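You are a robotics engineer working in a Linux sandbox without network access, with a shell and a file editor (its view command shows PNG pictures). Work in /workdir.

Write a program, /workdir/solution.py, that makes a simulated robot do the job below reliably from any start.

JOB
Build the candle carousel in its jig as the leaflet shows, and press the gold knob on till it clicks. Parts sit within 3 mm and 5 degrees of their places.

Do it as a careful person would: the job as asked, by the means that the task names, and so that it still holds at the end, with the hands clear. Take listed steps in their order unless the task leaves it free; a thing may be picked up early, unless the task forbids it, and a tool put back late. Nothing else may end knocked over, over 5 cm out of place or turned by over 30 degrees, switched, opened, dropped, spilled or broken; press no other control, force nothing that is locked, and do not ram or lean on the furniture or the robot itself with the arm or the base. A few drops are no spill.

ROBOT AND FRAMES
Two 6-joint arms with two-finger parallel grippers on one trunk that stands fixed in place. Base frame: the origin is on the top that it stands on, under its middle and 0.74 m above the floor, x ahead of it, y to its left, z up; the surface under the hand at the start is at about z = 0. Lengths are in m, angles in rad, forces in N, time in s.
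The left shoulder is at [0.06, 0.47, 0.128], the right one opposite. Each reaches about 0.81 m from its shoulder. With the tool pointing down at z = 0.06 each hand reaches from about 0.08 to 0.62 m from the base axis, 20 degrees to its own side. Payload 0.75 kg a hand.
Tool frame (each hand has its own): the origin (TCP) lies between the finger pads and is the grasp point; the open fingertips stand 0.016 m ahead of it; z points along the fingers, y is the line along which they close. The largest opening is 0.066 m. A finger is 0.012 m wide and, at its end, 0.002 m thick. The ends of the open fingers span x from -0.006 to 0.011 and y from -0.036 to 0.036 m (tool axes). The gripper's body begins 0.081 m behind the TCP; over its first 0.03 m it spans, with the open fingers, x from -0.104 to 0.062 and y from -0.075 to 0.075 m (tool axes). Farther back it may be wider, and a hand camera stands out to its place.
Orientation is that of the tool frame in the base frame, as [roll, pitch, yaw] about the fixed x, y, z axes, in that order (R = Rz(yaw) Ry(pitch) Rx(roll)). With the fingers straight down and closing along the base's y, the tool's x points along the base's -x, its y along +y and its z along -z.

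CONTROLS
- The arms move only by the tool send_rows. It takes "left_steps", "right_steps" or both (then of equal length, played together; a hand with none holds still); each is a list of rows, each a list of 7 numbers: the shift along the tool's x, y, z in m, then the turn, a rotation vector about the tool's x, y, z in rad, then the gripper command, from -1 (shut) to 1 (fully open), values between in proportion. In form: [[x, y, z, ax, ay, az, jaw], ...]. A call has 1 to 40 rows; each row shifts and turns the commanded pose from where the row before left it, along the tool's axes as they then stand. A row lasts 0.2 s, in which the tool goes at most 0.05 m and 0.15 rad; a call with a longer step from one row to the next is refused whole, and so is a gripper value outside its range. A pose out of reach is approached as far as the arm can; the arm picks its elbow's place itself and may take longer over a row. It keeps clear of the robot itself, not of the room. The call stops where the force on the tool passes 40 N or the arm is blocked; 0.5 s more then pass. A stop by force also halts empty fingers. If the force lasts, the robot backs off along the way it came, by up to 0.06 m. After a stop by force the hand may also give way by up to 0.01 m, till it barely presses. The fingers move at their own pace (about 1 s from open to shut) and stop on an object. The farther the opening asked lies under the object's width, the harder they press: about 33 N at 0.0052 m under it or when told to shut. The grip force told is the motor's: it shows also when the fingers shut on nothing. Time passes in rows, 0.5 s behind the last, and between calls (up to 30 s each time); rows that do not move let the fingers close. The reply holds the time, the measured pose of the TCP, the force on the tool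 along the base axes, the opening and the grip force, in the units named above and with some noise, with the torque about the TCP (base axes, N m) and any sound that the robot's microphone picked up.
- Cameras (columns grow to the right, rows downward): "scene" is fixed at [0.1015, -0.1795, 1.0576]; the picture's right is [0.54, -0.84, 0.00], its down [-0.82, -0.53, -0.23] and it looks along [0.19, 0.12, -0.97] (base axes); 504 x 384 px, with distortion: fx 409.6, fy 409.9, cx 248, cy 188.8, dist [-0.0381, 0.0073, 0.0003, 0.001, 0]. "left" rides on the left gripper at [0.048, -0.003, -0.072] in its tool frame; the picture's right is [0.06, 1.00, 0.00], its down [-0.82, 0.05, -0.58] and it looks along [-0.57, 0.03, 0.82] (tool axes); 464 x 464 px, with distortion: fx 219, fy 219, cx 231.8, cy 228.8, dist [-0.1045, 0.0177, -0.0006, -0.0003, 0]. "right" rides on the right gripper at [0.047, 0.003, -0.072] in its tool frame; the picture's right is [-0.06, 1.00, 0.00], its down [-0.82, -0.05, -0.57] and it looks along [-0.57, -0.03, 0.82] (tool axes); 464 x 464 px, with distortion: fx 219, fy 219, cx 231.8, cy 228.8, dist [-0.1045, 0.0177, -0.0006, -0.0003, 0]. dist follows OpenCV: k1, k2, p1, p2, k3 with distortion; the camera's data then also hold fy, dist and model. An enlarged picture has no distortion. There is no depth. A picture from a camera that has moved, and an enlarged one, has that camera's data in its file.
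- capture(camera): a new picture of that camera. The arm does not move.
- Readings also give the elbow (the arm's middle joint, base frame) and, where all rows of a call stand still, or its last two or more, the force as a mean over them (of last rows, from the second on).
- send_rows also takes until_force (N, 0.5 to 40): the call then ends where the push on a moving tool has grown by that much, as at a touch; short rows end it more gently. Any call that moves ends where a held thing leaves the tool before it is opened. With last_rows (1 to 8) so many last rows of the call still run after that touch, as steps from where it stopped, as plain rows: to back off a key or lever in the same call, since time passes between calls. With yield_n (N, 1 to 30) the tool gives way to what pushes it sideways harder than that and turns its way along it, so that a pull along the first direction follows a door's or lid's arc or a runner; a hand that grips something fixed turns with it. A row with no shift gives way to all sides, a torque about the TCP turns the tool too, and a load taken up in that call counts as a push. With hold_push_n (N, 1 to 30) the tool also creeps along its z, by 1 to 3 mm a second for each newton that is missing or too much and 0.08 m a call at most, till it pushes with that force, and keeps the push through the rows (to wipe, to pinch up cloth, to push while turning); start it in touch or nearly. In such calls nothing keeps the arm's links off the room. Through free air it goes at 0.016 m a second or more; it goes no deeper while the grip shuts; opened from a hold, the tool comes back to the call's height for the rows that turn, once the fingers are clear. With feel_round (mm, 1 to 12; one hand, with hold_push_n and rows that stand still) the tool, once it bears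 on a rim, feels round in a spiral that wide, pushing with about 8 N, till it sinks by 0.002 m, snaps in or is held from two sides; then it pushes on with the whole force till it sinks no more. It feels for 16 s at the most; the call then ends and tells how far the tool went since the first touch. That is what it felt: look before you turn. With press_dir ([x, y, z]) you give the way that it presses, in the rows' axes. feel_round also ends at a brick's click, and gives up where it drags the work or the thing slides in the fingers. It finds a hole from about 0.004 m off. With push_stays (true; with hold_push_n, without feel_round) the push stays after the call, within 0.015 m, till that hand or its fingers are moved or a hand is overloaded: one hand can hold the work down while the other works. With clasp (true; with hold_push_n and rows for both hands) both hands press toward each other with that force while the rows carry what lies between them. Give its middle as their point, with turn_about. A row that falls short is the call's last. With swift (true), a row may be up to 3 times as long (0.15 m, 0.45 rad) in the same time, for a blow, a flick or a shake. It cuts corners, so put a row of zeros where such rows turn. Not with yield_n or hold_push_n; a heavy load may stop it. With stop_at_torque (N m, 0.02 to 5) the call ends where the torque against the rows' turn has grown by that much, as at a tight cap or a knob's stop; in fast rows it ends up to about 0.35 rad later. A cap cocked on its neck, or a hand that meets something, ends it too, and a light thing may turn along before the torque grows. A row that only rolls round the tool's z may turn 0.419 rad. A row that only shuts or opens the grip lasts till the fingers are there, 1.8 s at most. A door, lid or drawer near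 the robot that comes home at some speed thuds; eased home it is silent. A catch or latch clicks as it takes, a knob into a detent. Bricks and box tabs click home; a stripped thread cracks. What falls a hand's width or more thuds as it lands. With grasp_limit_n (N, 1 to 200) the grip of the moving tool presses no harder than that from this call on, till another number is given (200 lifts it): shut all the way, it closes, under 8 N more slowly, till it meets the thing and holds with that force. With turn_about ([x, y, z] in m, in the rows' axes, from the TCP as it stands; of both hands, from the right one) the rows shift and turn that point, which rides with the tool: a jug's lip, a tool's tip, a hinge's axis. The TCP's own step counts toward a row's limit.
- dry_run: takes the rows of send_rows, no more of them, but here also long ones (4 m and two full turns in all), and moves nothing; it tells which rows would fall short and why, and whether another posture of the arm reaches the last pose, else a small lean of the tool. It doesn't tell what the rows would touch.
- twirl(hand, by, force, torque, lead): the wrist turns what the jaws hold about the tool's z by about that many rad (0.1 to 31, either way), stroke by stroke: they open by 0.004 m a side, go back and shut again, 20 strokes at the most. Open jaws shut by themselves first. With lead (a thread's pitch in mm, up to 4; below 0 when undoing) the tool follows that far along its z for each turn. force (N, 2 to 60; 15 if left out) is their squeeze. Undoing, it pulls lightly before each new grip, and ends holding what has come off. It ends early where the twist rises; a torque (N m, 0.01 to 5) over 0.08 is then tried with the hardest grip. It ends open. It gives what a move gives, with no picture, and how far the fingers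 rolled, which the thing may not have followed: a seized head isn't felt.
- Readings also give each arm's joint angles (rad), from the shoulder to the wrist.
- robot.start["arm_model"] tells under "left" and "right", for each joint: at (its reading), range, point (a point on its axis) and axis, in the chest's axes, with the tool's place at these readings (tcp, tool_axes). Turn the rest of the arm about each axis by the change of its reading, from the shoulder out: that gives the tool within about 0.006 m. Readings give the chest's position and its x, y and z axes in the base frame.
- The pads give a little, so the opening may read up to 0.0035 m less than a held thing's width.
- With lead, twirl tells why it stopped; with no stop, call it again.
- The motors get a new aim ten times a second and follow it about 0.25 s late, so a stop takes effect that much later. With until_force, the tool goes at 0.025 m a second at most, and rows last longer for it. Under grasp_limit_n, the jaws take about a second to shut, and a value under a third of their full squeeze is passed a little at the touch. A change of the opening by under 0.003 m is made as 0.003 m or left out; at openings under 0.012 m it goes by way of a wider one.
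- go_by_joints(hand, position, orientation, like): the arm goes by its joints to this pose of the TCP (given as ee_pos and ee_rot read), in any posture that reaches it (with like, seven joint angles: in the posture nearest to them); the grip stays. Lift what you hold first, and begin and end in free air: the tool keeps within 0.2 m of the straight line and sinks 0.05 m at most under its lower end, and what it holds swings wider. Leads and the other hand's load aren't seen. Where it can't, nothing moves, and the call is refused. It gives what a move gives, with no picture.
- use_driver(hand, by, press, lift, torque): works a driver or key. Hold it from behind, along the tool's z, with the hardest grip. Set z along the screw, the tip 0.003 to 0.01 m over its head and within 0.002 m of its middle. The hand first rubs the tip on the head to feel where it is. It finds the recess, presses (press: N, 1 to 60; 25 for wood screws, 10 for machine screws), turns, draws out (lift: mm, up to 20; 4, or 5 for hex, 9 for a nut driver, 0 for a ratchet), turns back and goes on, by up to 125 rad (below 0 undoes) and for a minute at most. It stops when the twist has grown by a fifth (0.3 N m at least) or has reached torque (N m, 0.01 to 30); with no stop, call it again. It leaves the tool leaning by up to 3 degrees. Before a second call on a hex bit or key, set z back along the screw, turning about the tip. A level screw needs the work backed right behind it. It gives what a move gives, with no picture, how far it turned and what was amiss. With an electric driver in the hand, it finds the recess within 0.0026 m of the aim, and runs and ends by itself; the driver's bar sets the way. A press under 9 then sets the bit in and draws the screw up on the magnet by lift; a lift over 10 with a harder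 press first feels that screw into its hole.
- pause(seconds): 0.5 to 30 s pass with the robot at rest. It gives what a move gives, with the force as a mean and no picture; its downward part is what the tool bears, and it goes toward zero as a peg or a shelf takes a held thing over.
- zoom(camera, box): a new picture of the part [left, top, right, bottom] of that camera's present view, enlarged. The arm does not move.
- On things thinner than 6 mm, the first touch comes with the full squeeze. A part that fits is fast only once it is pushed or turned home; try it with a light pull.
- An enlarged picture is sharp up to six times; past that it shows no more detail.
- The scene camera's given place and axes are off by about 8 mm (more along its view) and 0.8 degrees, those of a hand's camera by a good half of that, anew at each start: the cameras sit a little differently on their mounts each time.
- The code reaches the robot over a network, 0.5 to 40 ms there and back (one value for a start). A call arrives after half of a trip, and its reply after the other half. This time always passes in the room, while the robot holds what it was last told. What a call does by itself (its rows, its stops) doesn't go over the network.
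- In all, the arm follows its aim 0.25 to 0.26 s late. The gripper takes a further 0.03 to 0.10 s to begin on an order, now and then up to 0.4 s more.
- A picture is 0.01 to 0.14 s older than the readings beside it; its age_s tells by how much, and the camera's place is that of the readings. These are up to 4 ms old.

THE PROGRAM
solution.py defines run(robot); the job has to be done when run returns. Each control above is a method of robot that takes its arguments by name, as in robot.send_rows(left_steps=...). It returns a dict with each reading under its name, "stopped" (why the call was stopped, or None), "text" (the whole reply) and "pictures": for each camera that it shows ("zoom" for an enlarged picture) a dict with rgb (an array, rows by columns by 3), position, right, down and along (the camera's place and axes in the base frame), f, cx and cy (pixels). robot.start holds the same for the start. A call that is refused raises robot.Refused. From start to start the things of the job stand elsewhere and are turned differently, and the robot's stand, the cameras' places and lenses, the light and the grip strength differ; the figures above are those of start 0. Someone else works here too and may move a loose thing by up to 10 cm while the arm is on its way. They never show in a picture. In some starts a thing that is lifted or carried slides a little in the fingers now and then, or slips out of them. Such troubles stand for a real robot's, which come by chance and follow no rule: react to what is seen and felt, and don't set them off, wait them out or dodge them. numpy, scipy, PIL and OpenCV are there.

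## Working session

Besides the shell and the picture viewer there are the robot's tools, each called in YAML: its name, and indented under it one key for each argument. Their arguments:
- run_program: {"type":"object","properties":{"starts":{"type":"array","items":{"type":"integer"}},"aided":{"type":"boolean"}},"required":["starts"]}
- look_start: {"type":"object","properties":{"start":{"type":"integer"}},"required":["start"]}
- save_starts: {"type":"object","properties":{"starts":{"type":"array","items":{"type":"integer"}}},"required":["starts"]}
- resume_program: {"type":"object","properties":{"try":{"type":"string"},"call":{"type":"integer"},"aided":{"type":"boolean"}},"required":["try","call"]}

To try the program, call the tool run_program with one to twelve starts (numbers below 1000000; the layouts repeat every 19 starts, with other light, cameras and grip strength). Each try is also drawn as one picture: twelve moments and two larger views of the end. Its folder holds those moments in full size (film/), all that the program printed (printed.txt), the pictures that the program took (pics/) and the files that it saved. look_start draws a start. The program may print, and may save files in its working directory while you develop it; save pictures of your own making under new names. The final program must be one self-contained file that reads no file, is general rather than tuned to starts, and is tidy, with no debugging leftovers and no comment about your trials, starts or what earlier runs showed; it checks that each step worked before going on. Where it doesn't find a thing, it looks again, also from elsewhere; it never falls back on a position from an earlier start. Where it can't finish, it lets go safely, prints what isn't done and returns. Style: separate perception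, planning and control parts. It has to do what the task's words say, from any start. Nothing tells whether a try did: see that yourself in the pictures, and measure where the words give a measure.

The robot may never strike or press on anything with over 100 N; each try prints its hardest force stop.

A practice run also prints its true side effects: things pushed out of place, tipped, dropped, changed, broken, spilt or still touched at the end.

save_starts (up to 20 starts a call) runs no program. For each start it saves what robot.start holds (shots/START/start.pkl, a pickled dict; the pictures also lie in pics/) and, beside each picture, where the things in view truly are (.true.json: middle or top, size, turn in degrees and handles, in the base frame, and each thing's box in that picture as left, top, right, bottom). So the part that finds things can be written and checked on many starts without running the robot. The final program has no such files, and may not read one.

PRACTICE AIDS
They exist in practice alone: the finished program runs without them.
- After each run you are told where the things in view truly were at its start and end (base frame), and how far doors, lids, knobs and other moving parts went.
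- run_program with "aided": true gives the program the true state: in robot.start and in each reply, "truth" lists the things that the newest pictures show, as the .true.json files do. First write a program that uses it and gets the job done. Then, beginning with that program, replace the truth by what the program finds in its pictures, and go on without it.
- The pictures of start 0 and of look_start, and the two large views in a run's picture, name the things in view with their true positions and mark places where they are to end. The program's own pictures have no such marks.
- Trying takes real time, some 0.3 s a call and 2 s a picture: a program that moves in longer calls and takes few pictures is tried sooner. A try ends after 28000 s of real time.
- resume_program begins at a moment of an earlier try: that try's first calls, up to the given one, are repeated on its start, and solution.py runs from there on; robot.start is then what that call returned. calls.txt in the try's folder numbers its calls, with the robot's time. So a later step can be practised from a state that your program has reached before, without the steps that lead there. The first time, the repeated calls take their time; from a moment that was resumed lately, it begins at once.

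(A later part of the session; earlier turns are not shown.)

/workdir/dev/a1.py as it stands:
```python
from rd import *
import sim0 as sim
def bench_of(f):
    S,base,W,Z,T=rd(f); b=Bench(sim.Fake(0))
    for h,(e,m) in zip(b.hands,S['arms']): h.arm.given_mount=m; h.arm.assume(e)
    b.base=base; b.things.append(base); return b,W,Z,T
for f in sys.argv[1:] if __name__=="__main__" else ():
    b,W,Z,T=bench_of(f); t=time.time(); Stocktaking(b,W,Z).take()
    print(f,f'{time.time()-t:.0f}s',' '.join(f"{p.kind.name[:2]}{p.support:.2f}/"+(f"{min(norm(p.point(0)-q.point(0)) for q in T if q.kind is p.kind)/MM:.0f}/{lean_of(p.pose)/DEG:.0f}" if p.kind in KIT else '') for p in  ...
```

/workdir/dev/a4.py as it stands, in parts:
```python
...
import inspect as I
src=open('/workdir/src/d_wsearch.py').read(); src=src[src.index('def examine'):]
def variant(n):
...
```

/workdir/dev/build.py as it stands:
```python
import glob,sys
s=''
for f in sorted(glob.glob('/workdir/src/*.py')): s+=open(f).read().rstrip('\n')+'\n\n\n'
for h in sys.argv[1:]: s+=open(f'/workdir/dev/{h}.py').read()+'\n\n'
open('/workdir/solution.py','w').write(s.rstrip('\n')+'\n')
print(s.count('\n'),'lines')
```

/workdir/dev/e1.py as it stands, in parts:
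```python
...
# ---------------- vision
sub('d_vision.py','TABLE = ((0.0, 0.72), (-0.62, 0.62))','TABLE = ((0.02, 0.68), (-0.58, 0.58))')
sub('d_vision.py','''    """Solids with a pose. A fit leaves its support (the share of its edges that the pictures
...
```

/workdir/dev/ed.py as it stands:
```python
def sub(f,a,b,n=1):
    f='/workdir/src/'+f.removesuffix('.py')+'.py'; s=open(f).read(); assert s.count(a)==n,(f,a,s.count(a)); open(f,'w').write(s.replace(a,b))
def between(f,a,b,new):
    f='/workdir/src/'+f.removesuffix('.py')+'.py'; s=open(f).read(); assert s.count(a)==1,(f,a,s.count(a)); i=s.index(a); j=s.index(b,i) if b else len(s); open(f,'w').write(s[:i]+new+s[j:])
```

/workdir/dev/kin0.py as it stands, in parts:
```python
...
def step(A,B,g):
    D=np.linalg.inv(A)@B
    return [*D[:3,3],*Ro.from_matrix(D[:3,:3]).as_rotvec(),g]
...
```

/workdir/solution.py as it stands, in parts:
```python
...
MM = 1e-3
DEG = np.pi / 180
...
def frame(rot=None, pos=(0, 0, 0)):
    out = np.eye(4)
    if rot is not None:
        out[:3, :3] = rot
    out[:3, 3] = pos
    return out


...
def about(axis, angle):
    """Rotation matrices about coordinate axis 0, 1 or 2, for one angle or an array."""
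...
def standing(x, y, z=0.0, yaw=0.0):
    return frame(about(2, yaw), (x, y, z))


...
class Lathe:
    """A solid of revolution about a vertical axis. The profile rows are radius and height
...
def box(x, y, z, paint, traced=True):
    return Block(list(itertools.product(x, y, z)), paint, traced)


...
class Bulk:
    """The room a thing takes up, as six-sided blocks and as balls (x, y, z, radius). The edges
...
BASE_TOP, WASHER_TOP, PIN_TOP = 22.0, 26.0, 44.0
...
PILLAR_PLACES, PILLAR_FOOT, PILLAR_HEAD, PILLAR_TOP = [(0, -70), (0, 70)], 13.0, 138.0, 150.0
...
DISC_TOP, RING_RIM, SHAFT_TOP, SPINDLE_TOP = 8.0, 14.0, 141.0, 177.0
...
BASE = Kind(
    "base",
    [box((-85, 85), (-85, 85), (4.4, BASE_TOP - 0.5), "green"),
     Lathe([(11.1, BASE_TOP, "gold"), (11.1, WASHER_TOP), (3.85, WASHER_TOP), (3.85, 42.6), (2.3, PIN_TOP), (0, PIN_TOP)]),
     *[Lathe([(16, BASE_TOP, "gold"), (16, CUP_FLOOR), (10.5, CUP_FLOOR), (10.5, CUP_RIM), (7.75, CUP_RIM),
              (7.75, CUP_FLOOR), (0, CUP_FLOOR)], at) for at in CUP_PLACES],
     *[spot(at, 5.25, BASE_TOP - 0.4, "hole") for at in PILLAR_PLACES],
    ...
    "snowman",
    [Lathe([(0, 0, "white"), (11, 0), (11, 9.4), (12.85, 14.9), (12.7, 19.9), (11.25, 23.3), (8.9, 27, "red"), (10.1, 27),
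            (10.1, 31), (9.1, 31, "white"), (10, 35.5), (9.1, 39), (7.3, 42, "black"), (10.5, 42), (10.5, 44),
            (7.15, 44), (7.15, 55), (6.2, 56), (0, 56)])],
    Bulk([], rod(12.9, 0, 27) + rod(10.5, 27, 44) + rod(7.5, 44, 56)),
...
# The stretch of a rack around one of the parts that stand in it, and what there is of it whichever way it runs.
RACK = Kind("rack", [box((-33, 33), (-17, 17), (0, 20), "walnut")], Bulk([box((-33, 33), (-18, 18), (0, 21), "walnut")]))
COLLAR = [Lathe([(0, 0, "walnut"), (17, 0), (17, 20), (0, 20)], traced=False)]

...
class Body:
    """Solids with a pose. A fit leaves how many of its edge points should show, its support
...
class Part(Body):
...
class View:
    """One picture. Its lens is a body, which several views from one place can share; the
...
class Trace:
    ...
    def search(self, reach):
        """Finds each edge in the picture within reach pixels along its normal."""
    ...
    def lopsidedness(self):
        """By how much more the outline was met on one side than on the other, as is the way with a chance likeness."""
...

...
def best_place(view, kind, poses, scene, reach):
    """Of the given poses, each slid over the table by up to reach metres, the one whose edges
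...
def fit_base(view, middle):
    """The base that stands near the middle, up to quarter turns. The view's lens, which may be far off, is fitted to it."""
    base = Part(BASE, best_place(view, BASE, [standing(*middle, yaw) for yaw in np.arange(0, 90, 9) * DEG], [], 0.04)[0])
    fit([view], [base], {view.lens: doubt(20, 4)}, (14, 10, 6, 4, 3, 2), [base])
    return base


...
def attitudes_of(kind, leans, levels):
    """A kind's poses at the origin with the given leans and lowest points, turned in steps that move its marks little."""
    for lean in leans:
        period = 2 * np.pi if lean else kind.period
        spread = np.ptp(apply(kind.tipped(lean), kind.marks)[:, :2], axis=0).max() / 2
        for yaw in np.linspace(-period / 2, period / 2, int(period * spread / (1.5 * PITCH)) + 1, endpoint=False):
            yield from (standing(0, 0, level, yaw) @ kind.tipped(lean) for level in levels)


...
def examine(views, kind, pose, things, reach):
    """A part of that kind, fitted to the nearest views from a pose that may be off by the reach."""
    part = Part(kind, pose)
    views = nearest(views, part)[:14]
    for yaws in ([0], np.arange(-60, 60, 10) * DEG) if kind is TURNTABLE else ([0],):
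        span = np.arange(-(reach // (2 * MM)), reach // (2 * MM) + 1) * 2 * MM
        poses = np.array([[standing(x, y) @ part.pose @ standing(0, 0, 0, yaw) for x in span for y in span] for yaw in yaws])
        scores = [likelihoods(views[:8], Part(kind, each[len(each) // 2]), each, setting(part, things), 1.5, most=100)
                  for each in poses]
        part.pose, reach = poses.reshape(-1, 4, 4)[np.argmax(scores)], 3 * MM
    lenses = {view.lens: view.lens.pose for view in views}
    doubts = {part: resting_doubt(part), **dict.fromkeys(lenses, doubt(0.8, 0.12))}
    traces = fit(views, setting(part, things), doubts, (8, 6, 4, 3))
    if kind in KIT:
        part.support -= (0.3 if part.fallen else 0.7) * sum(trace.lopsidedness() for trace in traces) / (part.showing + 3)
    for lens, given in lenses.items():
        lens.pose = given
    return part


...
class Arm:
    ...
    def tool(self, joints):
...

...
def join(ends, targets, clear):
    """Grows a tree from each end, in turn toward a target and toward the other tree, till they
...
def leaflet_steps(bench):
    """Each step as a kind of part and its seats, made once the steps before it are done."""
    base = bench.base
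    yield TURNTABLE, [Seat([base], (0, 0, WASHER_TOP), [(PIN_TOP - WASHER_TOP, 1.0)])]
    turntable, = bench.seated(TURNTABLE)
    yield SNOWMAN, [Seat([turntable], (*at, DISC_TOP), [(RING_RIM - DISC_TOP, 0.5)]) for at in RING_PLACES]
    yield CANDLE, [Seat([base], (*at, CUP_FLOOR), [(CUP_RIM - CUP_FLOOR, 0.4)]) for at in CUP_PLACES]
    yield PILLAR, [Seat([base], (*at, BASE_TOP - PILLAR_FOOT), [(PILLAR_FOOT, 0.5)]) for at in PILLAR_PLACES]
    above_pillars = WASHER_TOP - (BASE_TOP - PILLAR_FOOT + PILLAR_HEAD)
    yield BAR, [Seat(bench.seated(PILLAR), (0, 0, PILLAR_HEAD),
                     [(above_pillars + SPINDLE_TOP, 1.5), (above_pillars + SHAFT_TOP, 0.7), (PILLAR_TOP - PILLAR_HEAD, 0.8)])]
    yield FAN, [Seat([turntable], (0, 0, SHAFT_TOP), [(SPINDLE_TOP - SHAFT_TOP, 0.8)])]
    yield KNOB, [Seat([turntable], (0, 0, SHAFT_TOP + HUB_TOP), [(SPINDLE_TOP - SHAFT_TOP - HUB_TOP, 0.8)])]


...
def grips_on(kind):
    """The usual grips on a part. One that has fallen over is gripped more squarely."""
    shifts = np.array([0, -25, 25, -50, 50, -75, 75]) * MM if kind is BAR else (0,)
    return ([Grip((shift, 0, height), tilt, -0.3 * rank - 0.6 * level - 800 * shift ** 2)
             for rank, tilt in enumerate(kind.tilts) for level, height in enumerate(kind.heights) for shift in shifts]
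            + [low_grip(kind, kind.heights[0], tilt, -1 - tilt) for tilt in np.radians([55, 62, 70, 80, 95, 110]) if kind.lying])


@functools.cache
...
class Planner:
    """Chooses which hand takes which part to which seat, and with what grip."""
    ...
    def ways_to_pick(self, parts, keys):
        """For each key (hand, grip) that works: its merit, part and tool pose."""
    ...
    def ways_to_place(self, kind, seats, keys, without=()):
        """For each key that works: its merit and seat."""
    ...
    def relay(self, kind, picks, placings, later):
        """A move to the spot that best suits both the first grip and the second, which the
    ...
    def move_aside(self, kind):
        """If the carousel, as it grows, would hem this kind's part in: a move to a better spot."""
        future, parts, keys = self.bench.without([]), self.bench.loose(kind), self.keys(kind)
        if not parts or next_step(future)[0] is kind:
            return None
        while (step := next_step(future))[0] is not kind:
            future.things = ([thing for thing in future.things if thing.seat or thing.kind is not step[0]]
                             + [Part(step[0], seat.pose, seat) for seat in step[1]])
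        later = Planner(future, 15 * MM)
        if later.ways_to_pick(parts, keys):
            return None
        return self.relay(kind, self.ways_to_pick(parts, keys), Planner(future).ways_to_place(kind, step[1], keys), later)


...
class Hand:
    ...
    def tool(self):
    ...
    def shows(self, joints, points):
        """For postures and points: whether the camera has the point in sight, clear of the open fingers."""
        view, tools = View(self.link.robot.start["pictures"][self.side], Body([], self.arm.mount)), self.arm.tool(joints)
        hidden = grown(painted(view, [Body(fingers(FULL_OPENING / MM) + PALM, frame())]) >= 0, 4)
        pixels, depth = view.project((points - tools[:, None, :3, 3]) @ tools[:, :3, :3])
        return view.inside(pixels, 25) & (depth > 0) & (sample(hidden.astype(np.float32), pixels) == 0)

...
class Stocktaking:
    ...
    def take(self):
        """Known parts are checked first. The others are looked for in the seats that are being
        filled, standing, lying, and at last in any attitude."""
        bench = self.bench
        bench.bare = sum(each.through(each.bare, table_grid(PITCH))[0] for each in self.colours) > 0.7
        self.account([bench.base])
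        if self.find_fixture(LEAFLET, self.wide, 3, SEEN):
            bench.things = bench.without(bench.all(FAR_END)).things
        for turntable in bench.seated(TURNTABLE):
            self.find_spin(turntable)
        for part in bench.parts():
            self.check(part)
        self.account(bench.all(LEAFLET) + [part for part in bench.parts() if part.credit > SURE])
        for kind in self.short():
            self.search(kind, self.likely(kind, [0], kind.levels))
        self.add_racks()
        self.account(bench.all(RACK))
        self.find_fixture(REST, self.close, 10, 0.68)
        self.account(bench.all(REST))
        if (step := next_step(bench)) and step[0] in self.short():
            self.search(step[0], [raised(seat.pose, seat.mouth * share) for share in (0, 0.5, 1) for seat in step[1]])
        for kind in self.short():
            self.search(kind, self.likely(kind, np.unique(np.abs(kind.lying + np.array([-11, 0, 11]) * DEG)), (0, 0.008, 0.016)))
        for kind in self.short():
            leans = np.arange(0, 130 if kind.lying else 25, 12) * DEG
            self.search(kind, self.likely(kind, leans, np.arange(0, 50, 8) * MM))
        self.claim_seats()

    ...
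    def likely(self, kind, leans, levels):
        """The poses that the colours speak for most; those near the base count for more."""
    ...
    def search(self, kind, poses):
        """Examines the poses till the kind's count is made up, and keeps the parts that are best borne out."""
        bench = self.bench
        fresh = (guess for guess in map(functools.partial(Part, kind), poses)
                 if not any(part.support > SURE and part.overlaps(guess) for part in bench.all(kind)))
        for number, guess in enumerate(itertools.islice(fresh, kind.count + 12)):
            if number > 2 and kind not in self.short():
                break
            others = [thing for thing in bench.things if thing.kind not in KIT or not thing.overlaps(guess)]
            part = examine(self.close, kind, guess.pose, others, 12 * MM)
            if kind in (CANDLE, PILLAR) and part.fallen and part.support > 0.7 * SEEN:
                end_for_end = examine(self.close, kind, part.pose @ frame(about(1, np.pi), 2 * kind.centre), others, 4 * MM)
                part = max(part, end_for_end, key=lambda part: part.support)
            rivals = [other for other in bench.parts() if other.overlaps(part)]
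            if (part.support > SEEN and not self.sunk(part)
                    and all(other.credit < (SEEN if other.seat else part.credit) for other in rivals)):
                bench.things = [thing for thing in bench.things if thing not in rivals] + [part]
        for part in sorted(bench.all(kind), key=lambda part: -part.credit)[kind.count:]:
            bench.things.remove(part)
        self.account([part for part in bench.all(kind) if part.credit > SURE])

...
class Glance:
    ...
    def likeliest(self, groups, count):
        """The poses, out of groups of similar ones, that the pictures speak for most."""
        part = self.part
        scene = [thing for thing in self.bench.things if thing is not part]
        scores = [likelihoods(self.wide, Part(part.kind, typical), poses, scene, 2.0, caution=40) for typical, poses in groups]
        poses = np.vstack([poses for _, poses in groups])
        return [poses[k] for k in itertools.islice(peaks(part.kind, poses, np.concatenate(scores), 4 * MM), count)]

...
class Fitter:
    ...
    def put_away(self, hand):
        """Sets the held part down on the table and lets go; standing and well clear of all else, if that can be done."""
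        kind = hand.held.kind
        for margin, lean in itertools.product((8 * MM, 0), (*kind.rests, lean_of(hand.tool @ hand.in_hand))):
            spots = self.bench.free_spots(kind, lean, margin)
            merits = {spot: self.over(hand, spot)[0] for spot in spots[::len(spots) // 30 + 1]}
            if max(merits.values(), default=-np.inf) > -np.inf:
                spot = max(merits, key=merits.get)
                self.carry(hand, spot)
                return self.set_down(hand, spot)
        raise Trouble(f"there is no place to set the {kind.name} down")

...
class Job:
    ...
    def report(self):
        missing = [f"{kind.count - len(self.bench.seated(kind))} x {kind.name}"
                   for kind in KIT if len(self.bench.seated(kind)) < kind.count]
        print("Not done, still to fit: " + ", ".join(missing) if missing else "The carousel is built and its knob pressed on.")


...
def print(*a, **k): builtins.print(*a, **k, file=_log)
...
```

```bash
cd /workdir; cp -r src dev/src_bak9; cd dev; python3 - <<'E'
from ed import *
sub('c_kit','''     Lathe([(11.1, BASE_TOP, "gold"), (11.1, WASHER_TOP), (3.85, WASHER_TOP), (3.85, 42.6), (2.3, PIN_TOP), (0, PIN_TOP)]),
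''','''     Lathe([(11.1, BASE_TOP, "gold"), (11.1, WASHER_TOP), (3.85, WASHER_TOP), (3.85, 42.6), (2.3, PIN_TOP),
            (0, PIN_TOP)]),
''')
sub('c_kit','''(8.9, 27, "red"), (10.1, 27),
            (10.1, 31), (9.1, 31, "white"), (10, 35.5), (9.1, 39), (7.3, 42, "black"), (10.5, 42), (10.5, 44),
            (7.15, 44),''','''(8.9, 27, "red"),
            (10.1, 27), (10.1, 31), (9.1, 31, "white"), (10, 35.5), (9.1, 39), (7.3, 42, "black"), (10.5, 42),
            (10.5, 44), (7.15, 44),''')
sub('c_kit','''(0, 20), "walnut")], Bulk([box((-33, 33)''','''(0, 20), "walnut")],
            Bulk([box((-33, 33)''')
sub('d_vision','''    """The base that stands near the middle, up to quarter turns. The view's lens, which may be far off, is fitted to it."""
    base = Part(BASE, best_place(view, BASE, [standing(*middle, yaw) for yaw in np.arange(0, 90, 9) * DEG], [], 0.04)[0])
''','''    """The base that stands near the middle, up to quarter turns. The view's lens, which may be
    far off, is fitted to it."""
    poses = [standing(*middle, yaw) for yaw in np.arange(0, 90, 9) * DEG]
    base = Part(BASE, best_place(view, BASE, poses, [], 0.04)[0])
''')
sub('d_wsearch','''    """A kind's poses at the origin with the given leans and lowest points, turned in steps that move its marks little."""
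''','''    """A kind's poses at the origin with the given leans and lowest points, turned in steps that
    move its marks little."""
''')
sub('d_wsearch','''for x in span for y in span] for yaw in yaws])
''','''for x in span for y in span]
                          for yaw in yaws])
''')
sub('d_wsearch','''        part.support -= (0.3 if part.fallen else 0.7) * sum(trace.lopsidedness() for trace in traces) / (part.showing + 3)
''','''        lopsided = sum(trace.lopsidedness() for trace in traces)
        part.support -= (0.3 if part.fallen else 0.7) * lopsided / (part.showing + 3)
''')
sub('f_seats','''                     [(above_pillars + SPINDLE_TOP, 1.5), (above_pillars + SHAFT_TOP, 0.7), (PILLAR_TOP - PILLAR_HEAD, 0.8)])]
''','''                     [(above_pillars + SPINDLE_TOP, 1.5), (above_pillars + SHAFT_TOP, 0.7),
                      (PILLAR_TOP - PILLAR_HEAD, 0.8)])]
''')
sub('f_seats','''-1 - tilt) for tilt in np.radians([55, 62, 70, 80, 95, 110]) if kind.lying])
''','''-1 - tilt)
               for tilt in np.radians([55, 62, 70, 80, 95, 110]) if kind.lying])
''')
sub('f_seats','''        return self.relay(kind, self.ways_to_pick(parts, keys), Planner(future).ways_to_place(kind, step[1], keys), later)
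''','''        picks = self.ways_to_pick(parts, keys)
        return self.relay(kind, picks, Planner(future).ways_to_place(kind, step[1], keys), later)
''')
sub('g_hand','''        view, tools = View(self.link.robot.start["pictures"][self.side], Body([], self.arm.mount)), self.arm.tool(joints)
''','''        view = View(self.link.robot.start["pictures"][self.side], Body([], self.arm.mount))
        tools = self.arm.tool(joints)
''')
sub('i_scout','''            self.search(kind, self.likely(kind, np.unique(np.abs(kind.lying + np.array([-11, 0, 11]) * DEG)), (0, 0.008, 0.016)))
''','''            leans = np.unique(np.abs(kind.lying + np.array([-11, 0, 11]) * DEG))
            self.search(kind, self.likely(kind, leans, (0, 0.008, 0.016)))
''')
sub('i_scout','''                end_for_end = examine(self.close, kind, part.pose @ frame(about(1, np.pi), 2 * kind.centre), others, 4 * MM)
                part = max(part, end_for_end, key=lambda part: part.support)
''','''                end_for_end = part.pose @ frame(about(1, np.pi), 2 * kind.centre)
                part = max(part, examine(self.close, kind, end_for_end, others, 4 * MM), key=lambda part: part.support)
''')
sub('j_fit','''poses, scene, 2.0, caution=40) for typical, poses in groups]
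''','''poses, scene, 2.0, caution=40)
                  for typical, poses in groups]
''')
sub('j_fit','''lets go; standing and well clear of all else, if that can be done."""''','''lets go; if it can be done, standing and well clear of all else."""''')
sub('k_job','''        print("Not done, still to fit: " + ", ".join(missing) if missing else "The carousel is built and its knob pressed on.")
''','''        if missing:
            print("Not done, still to fit: " + ", ".join(missing) + ".")
        else:
            print("The carousel is built and its knob pressed on.")
''')
E
cd ..; awk 'length>120 {print FILENAME":"FNR": "$0}' src/*.py; python3 dev/build.py; python3 dev/lint.py | grep -v 'unused local'; python3 -c "
import ast;ast.parse(open('solution.py').read())
import solution; print('ok')"; grep -n "print\|open(\|import " solution.py; grep -n -i "trial\|start [0-9]\|earlier\|debug\|todo\|run [0-9]" solution.py; cd dev; python3 a1.py ../runs/038_start80/round0108.pkl ../runs/038_start80/round0873.pkl
```

```text
2783 lines
unused top ['spot']
unused methods []
unread attrs []
unknown attrs ['DOUBT', 'merit', 'reshape']
long lines 0 max 120 lines 2772
ok
9:import collections
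10:import contextlib
11:import copy
12:import functools
13:import itertools
15:import cv2
16:import numpy as np
17:from scipy.linalg import block_diag
18:from scipy.spatial import ConvexHull
19:from scipy.spatial.transform import Rotation
2763:                print(f"Mishap: {trouble}.")
2773:            print("Not done, still to fit: " + ", ".join(missing) + ".")
2775:            print("The carousel is built and its knob pressed on.")
../runs/038_start80/round0108.pkl 35s ba0.00/ le0.60/ ba0.96/1/0 tu0.65/1/0 fa0.56/1/0 pi0.59/2/0 pi0.61/2/0 sn0.70/1/0 sn0.74/1/0 sn0.72/1/0 ca0.84/1/0 ca0.84/2/0 ca0.78/2/0 ca0.84/2/2 kn0.90/1/0 re0.94/
../runs/038_start80/round0873.pkl 87s ba0.00/ le0.59/ ba0.95/52/1 tu0.47/219/0 fa0.54/1/0 pi0.66/103/0 pi0.68/234/0 ca0.49/208/1 ca0.59/279/0 ca0.58/105/1 ca0.57/214/1 kn0.83/1/0 re0.93/ sn0.50/244/2 sn0.44/295/8 sn0.56/248/1
```

run_program:
  starts: [86,87,88,89,90,91]

```text
start 86: the program ran to its end; ended at 1356 s after 1099 calls; force stops 0; side effects: none; picture: runs/039_start86/film.png
truly, at the start (base frame, m): spindle turntable middle [0.242, 0.262, 0.089], turned 83.0 degrees; snowman figure middle [0.132, 0.309, 0.028], turned 80.0 degrees; snowman figure middle [0.259, 0.376, 0.028], turned -57.0 degrees; snowman figure middle [0.488, 0.056, 0.028], turned 43.0 degrees; taper candle middle [0.46, -0.122, 0.038], turned -90.0 degrees; taper candle middle [0.46, -0.177, 0.038], turned -90.0 degrees; taper candle middle [0.46, -0.232, 0.038], turned -90.0 degrees; turned pillar middle [0.385, 0.243, 0.082], turned -90.0 degrees; turned pillar middle [0.385, 0.177, 0.082], turned -90.0 degrees; bridge bar middle [0.484, 0.36, 0.006], turned 22.0 degrees; fan wheel middle [0.228, -0.219, 0.013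], turned -156.0 degrees; spindle knob middle [0.587, -0.213, 0.018], turned -54.0 degrees; carousel base middle [0.33, 0.02, 0.024], turned -90.0 degrees; carousel leaflet middle [0.672, 0.035, 0.133], turned -91.0 degrees; ball knob middle [0.352, 0.485, 0.01], turned 0.0 degrees; ball knob middle [0.296, 0.485, 0.01], turned 0.0 degrees
truly, at the end (base frame, m): spindle turntable middle [0.33, 0.02, 0.115], turned -12.0 degrees; snowman figure middle [0.324, -0.011, 0.062], turned 55.0 degrees; snowman figure middle [0.36, 0.029, 0.062], turned 89.0 degrees; snowman figure middle [0.307, 0.041, 0.062], turned -34.0 degrees; taper candle middle [0.268, -0.042, 0.056], turned -15.0 degrees; taper candle middle [0.269, 0.082, 0.056], turned -60.0 degrees; taper candle middle [0.392, -0.042, 0.056], turned -73.0 degrees; taper candle middle [0.392, 0.082, 0.056], turned -74.0 degrees; turned pillar middle [0.33, 0.09, 0.084], turned -173.0 degrees; turned pillar middle [0.33, -0.05, 0.084], turned -143.0 degrees; bridge bar middle [0.33, 0.02, 0.153], turned -90.0 degrees; fan wheel middle [0.33, 0.02, 0.18], turned 170.0 degrees; spindle knob middle [0.33, 0.02, 0.211], turned -41.0 degrees; ball knob middle [0.352, 0.485, 0.01], turned 0.0 degrees; ball knob middle [0.296, 0.485, 0.01], turned 0.0 degrees; ball knob middle [0.408, 0.485, 0.01], turned 0.0 degrees
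Mishap: no clear way for the left arm.
The carousel is built and its knob pressed on.

start 87: the program ran to its end; ended at 1280 s after 1008 calls; force stops 0; side effects: none; picture: runs/039_start87/film.png
truly, at the start (base frame, m): spindle turntable middle [0.252, 0.064, 0.089], turned -67.0 degrees; snowman figure middle [0.053, 0.169, 0.028], turned -94.0 degrees; snowman figure middle [0.254, 0.272, 0.028], turned -9.0 degrees; taper candle middle [0.46, -0.272, 0.038], turned -90.0 degrees; taper candle middle [0.46, -0.327, 0.038], turned -90.0 degrees; taper candle middle [0.46, -0.382, 0.038], turned -90.0 degrees; taper candle middle [0.46, -0.437, 0.038], turned -90.0 degrees; turned pillar middle [0.385, 0.093, 0.082], turned -90.0 degrees; turned pillar middle [0.385, 0.027, 0.082], turned -90.0 degrees; bridge bar middle [0.452, 0.202, 0.006], turned 151.0 degrees; fan wheel middle [0.24, -0.344, 0.013], turned -1.0 degrees; spindle knob middle [0.474, -0.167, 0.018], turned 110.0 degrees; carousel base middle [0.33, -0.13, 0.024], turned -90.0 degrees; ball knob middle [0.352, 0.335, 0.01], turned 0.0 degrees; carousel leaflet middle [0.679, -0.13, 0.133], turned -90.0 degrees; ball knob middle [0.296, 0.335, 0.01], turned 0.0 degrees
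truly, at the end (base frame, m): spindle turntable middle [0.33, -0.13, 0.115], turned -80.0 degrees; snowman figure middle [0.299, -0.135, 0.062], turned 147.0 degrees; snowman figure middle [0.341, -0.101, 0.062], turned -162.0 degrees; snowman figure middle [0.35, -0.154, 0.062], turned -74.0 degrees; taper candle middle [0.391, -0.068, 0.056], turned 142.0 degrees; taper candle middle [0.269, -0.193, 0.056], turned -31.0 degrees; taper candle middle [0.392, -0.192, 0.056], turned 172.0 degrees; taper candle middle [0.268, -0.069, 0.056], turned -16.0 degrees; turned pillar middle [0.329, -0.061, 0.084], turned -180.0 degrees; turned pillar middle [0.33, -0.201, 0.084], turned 23.0 degrees; bridge bar middle [0.33, -0.13, 0.153], turned -90.0 degrees; fan wheel middle [0.33, -0.13, 0.18], turned -98.0 degrees; spindle knob middle [0.33, -0.13, 0.211], turned 23.0 degrees; square top frame middle [0.3, 0.46, 0.017], turned -90.0 degrees; ball knob middle [0.296, 0.335, 0.01], turned 0.0 degrees; ball knob middle [0.352, 0.335, 0.01], turned 0.0 degrees
The carousel is built and its knob pressed on.

start 88: the program ran to its end; ended at 1229 s after 1020 calls; force stops 0; side effects: none; picture: runs/039_start88/film.png
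truly, at the start (base frame, m): spindle turntable middle [0.095, 0.15, 0.089], turned -60.0 degrees; snowman figure middle [0.464, 0.091, 0.028], turned 142.0 degrees; snowman figure middle [0.299, 0.352, 0.028], turned -122.0 degrees; snowman figure middle [0.471, 0.023, 0.028], turned -127.0 degrees; taper candle middle [0.46, -0.172, 0.038], turned -90.0 degrees; taper candle middle [0.46, -0.227, 0.038], turned -90.0 degrees; taper candle middle [0.46, -0.282, 0.038], turned -90.0 degrees; taper candle middle [0.46, -0.337, 0.038], turned -90.0 degrees; turned pillar middle [0.385, 0.193, 0.082], turned -90.0 degrees; turned pillar middle [0.385, 0.127, 0.082], turned -90.0 degrees; bridge bar middle [0.48, 0.211, 0.018], turned -101.0 degrees; fan wheel middle [0.259, -0.298, 0.013], turned -159.0 degrees; spindle knob middle [0.483, -0.076, 0.018], turned -40.0 degrees; carousel base middle [0.33, -0.03, 0.024], turned -90.0 degrees; carousel leaflet middle [0.679, -0.03, 0.133], turned -90.0 degrees; ball knob middle [0.352, 0.435, 0.01], turned 0.0 degrees
truly, at the end (base frame, m): spindle turntable middle [0.33, -0.03, 0.115], turned -138.0 degrees; snowman figure middle [0.36, -0.023, 0.062], turned 141.0 degrees; snowman figure middle [0.309, -0.007, 0.062], turned -33.0 degrees; snowman figure middle [0.32, -0.06, 0.062], turned -88.0 degrees; taper candle middle [0.391, -0.092, 0.056], turned 52.0 degrees; taper candle middle [0.268, 0.032, 0.056], turned 22.0 degrees; taper candle middle [0.392, 0.032, 0.056], turned -37.0 degrees; taper candle middle [0.267, -0.092, 0.056], turned -30.0 degrees; turned pillar middle [0.33, 0.04, 0.084], turned -104.0 degrees; turned pillar middle [0.33, -0.1, 0.084], turned -121.0 degrees; bridge bar middle [0.33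, -0.03, 0.153], turned 90.0 degrees; fan wheel middle [0.33, -0.03, 0.18], turned -27.0 degrees; spindle knob middle [0.33, -0.03, 0.211], turned -83.0 degrees; ball knob middle [0.296, 0.435, 0.01], turned 0.0 degrees; ball knob middle [0.352, 0.435, 0.01], turned 0.0 degrees; ball knob middle [0.24, 0.435, 0.01], turned 0.0 degrees
The carousel is built and its knob pressed on.

start 89: the program ran to its end; ended at 1351 s after 1068 calls; force stops 0; side effects: none; picture: runs/039_start89/film.png
truly, at the start (base frame, m): spindle turntable middle [0.097, 0.167, 0.089], turned -137.0 degrees; snowman figure middle [0.296, 0.075, 0.028], turned 151.0 degrees; snowman figure middle [0.388, 0.229, 0.028], turned -132.0 degrees; snowman figure middle [0.347, 0.319, 0.028], turned -161.0 degrees; taper candle middle [0.46, -0.222, 0.038], turned -90.0 degrees; taper candle middle [0.46, -0.277, 0.038], turned -90.0 degrees; taper candle middle [0.46, -0.332, 0.038], turned -90.0 degrees; taper candle middle [0.46, -0.387, 0.038], turned -90.0 degrees; turned pillar middle [0.385, 0.143, 0.082], turned -90.0 degrees; turned pillar middle [0.385, 0.077, 0.082], turned -90.0 degrees; bridge bar middle [0.483, 0.161, 0.018], turned 111.0 degrees; fan wheel middle [0.241, -0.351, 0.013], turned 101.0 degrees; spindle knob middle [0.459, -0.099, 0.018], turned -87.0 degrees; carousel base middle [0.33, -0.08, 0.024], turned -90.0 degrees; ball knob middle [0.352, 0.385, 0.01], turned 0.0 degrees; ball knob middle [0.296, 0.385, 0.01], turned 0.0 degrees
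truly, at the end (base frame, m): spindle turntable middle [0.33, -0.08, 0.115], turned 148.0 degrees; snowman figure middle [0.344, -0.107, 0.062], turned -106.0 degrees; snowman figure middle [0.346, -0.054, 0.062], turned -60.0 degrees; snowman figure middle [0.299, -0.079, 0.062], turned -34.0 degrees; taper candle middle [0.391, -0.018, 0.056], turned 112.0 degrees; taper candle middle [0.268, -0.018, 0.056], turned 174.0 degrees; taper candle middle [0.267, -0.142, 0.056], turned -37.0 degrees; taper candle middle [0.391, -0.142, 0.056], turned 90.0 degrees; turned pillar middle [0.33, -0.15, 0.084], turned 0.0 degrees; turned pillar middle [0.33, -0.01, 0.084], turned -142.0 degrees; bridge bar middle [0.33, -0.08, 0.153], turned 90.0 degrees; fan wheel middle [0.33, -0.08, 0.18], turned 14.0 degrees; spindle knob middle [0.33, -0.08, 0.211], turned 0.0 degrees; square top frame middle [0.3, 0.51, 0.017], turned -90.0 degrees; ball knob middle [0.352, 0.385, 0.01], turned 0.0 degrees; ball knob middle [0.296, 0.385, 0.01], turned 0.0 degrees
The carousel is built and its knob pressed on.

start 90: the program ran to its end; ended at 1454 s after 1092 calls; force stops 0; side effects: none; picture: runs/039_start90/film.png
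truly, at the start (base frame, m): spindle turntable middle [0.241, 0.299, 0.089], turned -1.0 degrees; snowman figure middle [0.324, 0.188, 0.028], turned 69.0 degrees; snowman figure middle [0.271, 0.442, 0.028], turned -107.0 degrees; snowman figure middle [0.278, 0.395, 0.028], turned 96.0 degrees; taper candle middle [0.46, -0.122, 0.038], turned -90.0 degrees; taper candle middle [0.46, -0.177, 0.038], turned -90.0 degrees; taper candle middle [0.46, -0.232, 0.038], turned -90.0 degrees; taper candle middle [0.46, -0.287, 0.038], turned -90.0 degrees; turned pillar middle [0.385, 0.243, 0.082], turned -90.0 degrees; turned pillar middle [0.385, 0.177, 0.082], turned -90.0 degrees; bridge bar middle [0.551, 0.269, 0.006], turned -55.0 degrees; fan wheel middle [0.201, -0.211, 0.013], turned 128.0 degrees; spindle knob middle [0.415, -0.155, 0.018], turned -178.0 degrees; carousel base middle [0.33, 0.02, 0.024], turned -90.0 degrees; carousel leaflet middle [0.628, -0.065, 0.133], turned -91.0 degrees; ball knob middle [0.296, 0.485, 0.01], turned 0.0 degrees
truly, at the end (base frame, m): spindle turntable middle [0.33, 0.02, 0.115], turned 62.0 degrees; snowman figure middle [0.358, 0.006, 0.062], turned 132.0 degrees; snowman figure middle [0.329, 0.051, 0.062], turned 81.0 degrees; snowman figure middle [0.304, 0.004, 0.062], turned 55.0 degrees; taper candle middle [0.268, -0.042, 0.056], turned -67.0 degrees; taper candle middle [0.393, -0.042, 0.056], turned -90.0 degrees; taper candle middle [0.269, 0.082, 0.056], turned -111.0 degrees; taper candle middle [0.392, 0.082, 0.056], turned -82.0 degrees; turned pillar middle [0.33, -0.05, 0.084], turned 46.0 degrees; turned pillar middle [0.33, 0.09, 0.084], turned -36.0 degrees; bridge bar middle [0.331,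 0.02, 0.153], turned -90.0 degrees; fan wheel middle [0.33, 0.02, 0.18], turned 16.0 degrees; spindle knob middle [0.33, 0.02, 0.211], turned -127.0 degrees; ball knob middle [0.352, 0.485, 0.01], turned 0.0 degrees; ball knob middle [0.296, 0.485, 0.01], turned 0.0 degrees; ball knob middle [0.408, 0.485, 0.01], turned 0.0 degrees
Mishap: the left arm was stopped: stopped in row 6 (left hand): the held thing left the tool; the commanded pose is now the measured one.
The carousel is built and its knob pressed on.

start 91: the program ran to its end; ended at 1413 s after 1071 calls; force stops 0; side effects: none; picture: runs/039_start91/film.png
truly, at the start (base frame, m): spindle turntable middle [0.132, -0.038, 0.089], turned 43.0 degrees; snowman figure middle [0.255, 0.089, 0.028], turned 93.0 degrees; snowman figure middle [0.255, -0.035, 0.028], turned -174.0 degrees; snowman figure middle [0.523, -0.189, 0.028], turned 28.0 degrees; taper candle middle [0.46, -0.322, 0.038], turned -90.0 degrees; taper candle middle [0.46, -0.377, 0.038], turned -90.0 degrees; taper candle middle [0.46, -0.432, 0.038], turned -90.0 degrees; taper candle middle [0.46, -0.487, 0.038], turned -90.0 degrees; turned pillar middle [0.385, 0.043, 0.082], turned -90.0 degrees; turned pillar middle [0.385, -0.023, 0.082], turned -90.0 degrees; bridge bar middle [0.498, 0.135, 0.006], turned 13.0 degrees; fan wheel middle [0.272, -0.424, 0.013], turned -157.0 degrees; spindle knob middle [0.472, -0.133, 0.018], turned 146.0 degrees; carousel base middle [0.33, -0.18, 0.024], turned -90.0 degrees; ball knob middle [0.352, 0.285, 0.01], turned 0.0 degrees; ball knob middle [0.296, 0.285, 0.01], turned 0.0 degrees
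truly, at the end (base frame, m): spindle turntable middle [0.33, -0.18, 0.115], turned -47.0 degrees; snowman figure middle [0.307, -0.201, 0.062], turned 77.0 degrees; snowman figure middle [0.36, -0.189, 0.062], turned 1.0 degrees; snowman figure middle [0.323, -0.15, 0.062], turned -112.0 degrees; taper candle middle [0.268, -0.242, 0.056], turned 127.0 degrees; taper candle middle [0.268, -0.118, 0.056], turned 37.0 degrees; taper candle middle [0.392, -0.118, 0.056], turned 157.0 degrees; taper candle middle [0.392, -0.242, 0.056], turned 166.0 degrees; turned pillar middle [0.33, -0.11, 0.084], turned -83.0 degrees; turned pillar middle [0.33, -0.25, 0.084], turned 5.0 degrees; bridge bar middle [0.33, -0.18, 0.153], turned -90.0 degrees; fan wheel middle [0.33, -0.18, 0.18], turned 129.0 degrees; spindle knob middle [0.33, -0.18, 0.211], turned 77.0 degrees; square top frame middle [0.3, 0.41, 0.017], turned -90.0 degrees; tin roof middle [0.465, 0.41, 0.035], turned -90.0 degrees; ball knob middle [0.296, 0.285, 0.01], turned 0.0 degrees
The carousel is built and its knob pressed on.
```

```bash
cd /workdir; ls runs/039_start90 | head; head -c 600 runs/039_start90/calls.txt; echo; for d in runs/039_*; do echo $d $(grep -c . $d/calls.txt) $(grep -i -c "snap\|click" $d/calls.txt) $(grep -i -c "thud" $d/calls.txt); done; grep -n -i "left the tool\|thud" runs/039_*/calls.txt | cut -c1-220
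```

```text
calls.txt
film
film.png
pics
printed.txt
solution.py
1 1.6 s send_rows
2 3.1 s go_by_joints
3 4.7 s send_rows
4 6.3 s go_by_joints
5 11.6 s send_rows
6 11.7 s capture
7 19.2 s send_rows
8 19.2 s capture
9 19.4 s zoom
10 19.9 s zoom
11 28.7 s send_rows
12 30.5 s send_rows
13 30.5 s capture
14 30.6 s zoom
15 31.0 s zoom
16 39.8 s send_rows
17 44.8 s send_rows
18 44.8 s capture
19 45.0 s zoom
20 45.6 s zoom
21 52.2 s send_rows
22 52.2 s capture
23 52.4 s zoom
24 52.7 s zoom
25 56.6 s send_rows
26 56.7 s capture
27 56.8 s zoom
28 63.0 s send_rows
29 63.1 s capture
30 63.2 s zoom
31 69.0 s send_rows
32 73.7 s send_rows
33 73.8 s capture
34 79.4 s sen
runs/039_start86 1099 0 0
runs/039_start87 1008 0 0
runs/039_start88 1020 0 0
runs/039_start89 1068 0 0
runs/039_start90 1092 0 0
runs/039_start91 1071 0 0
```

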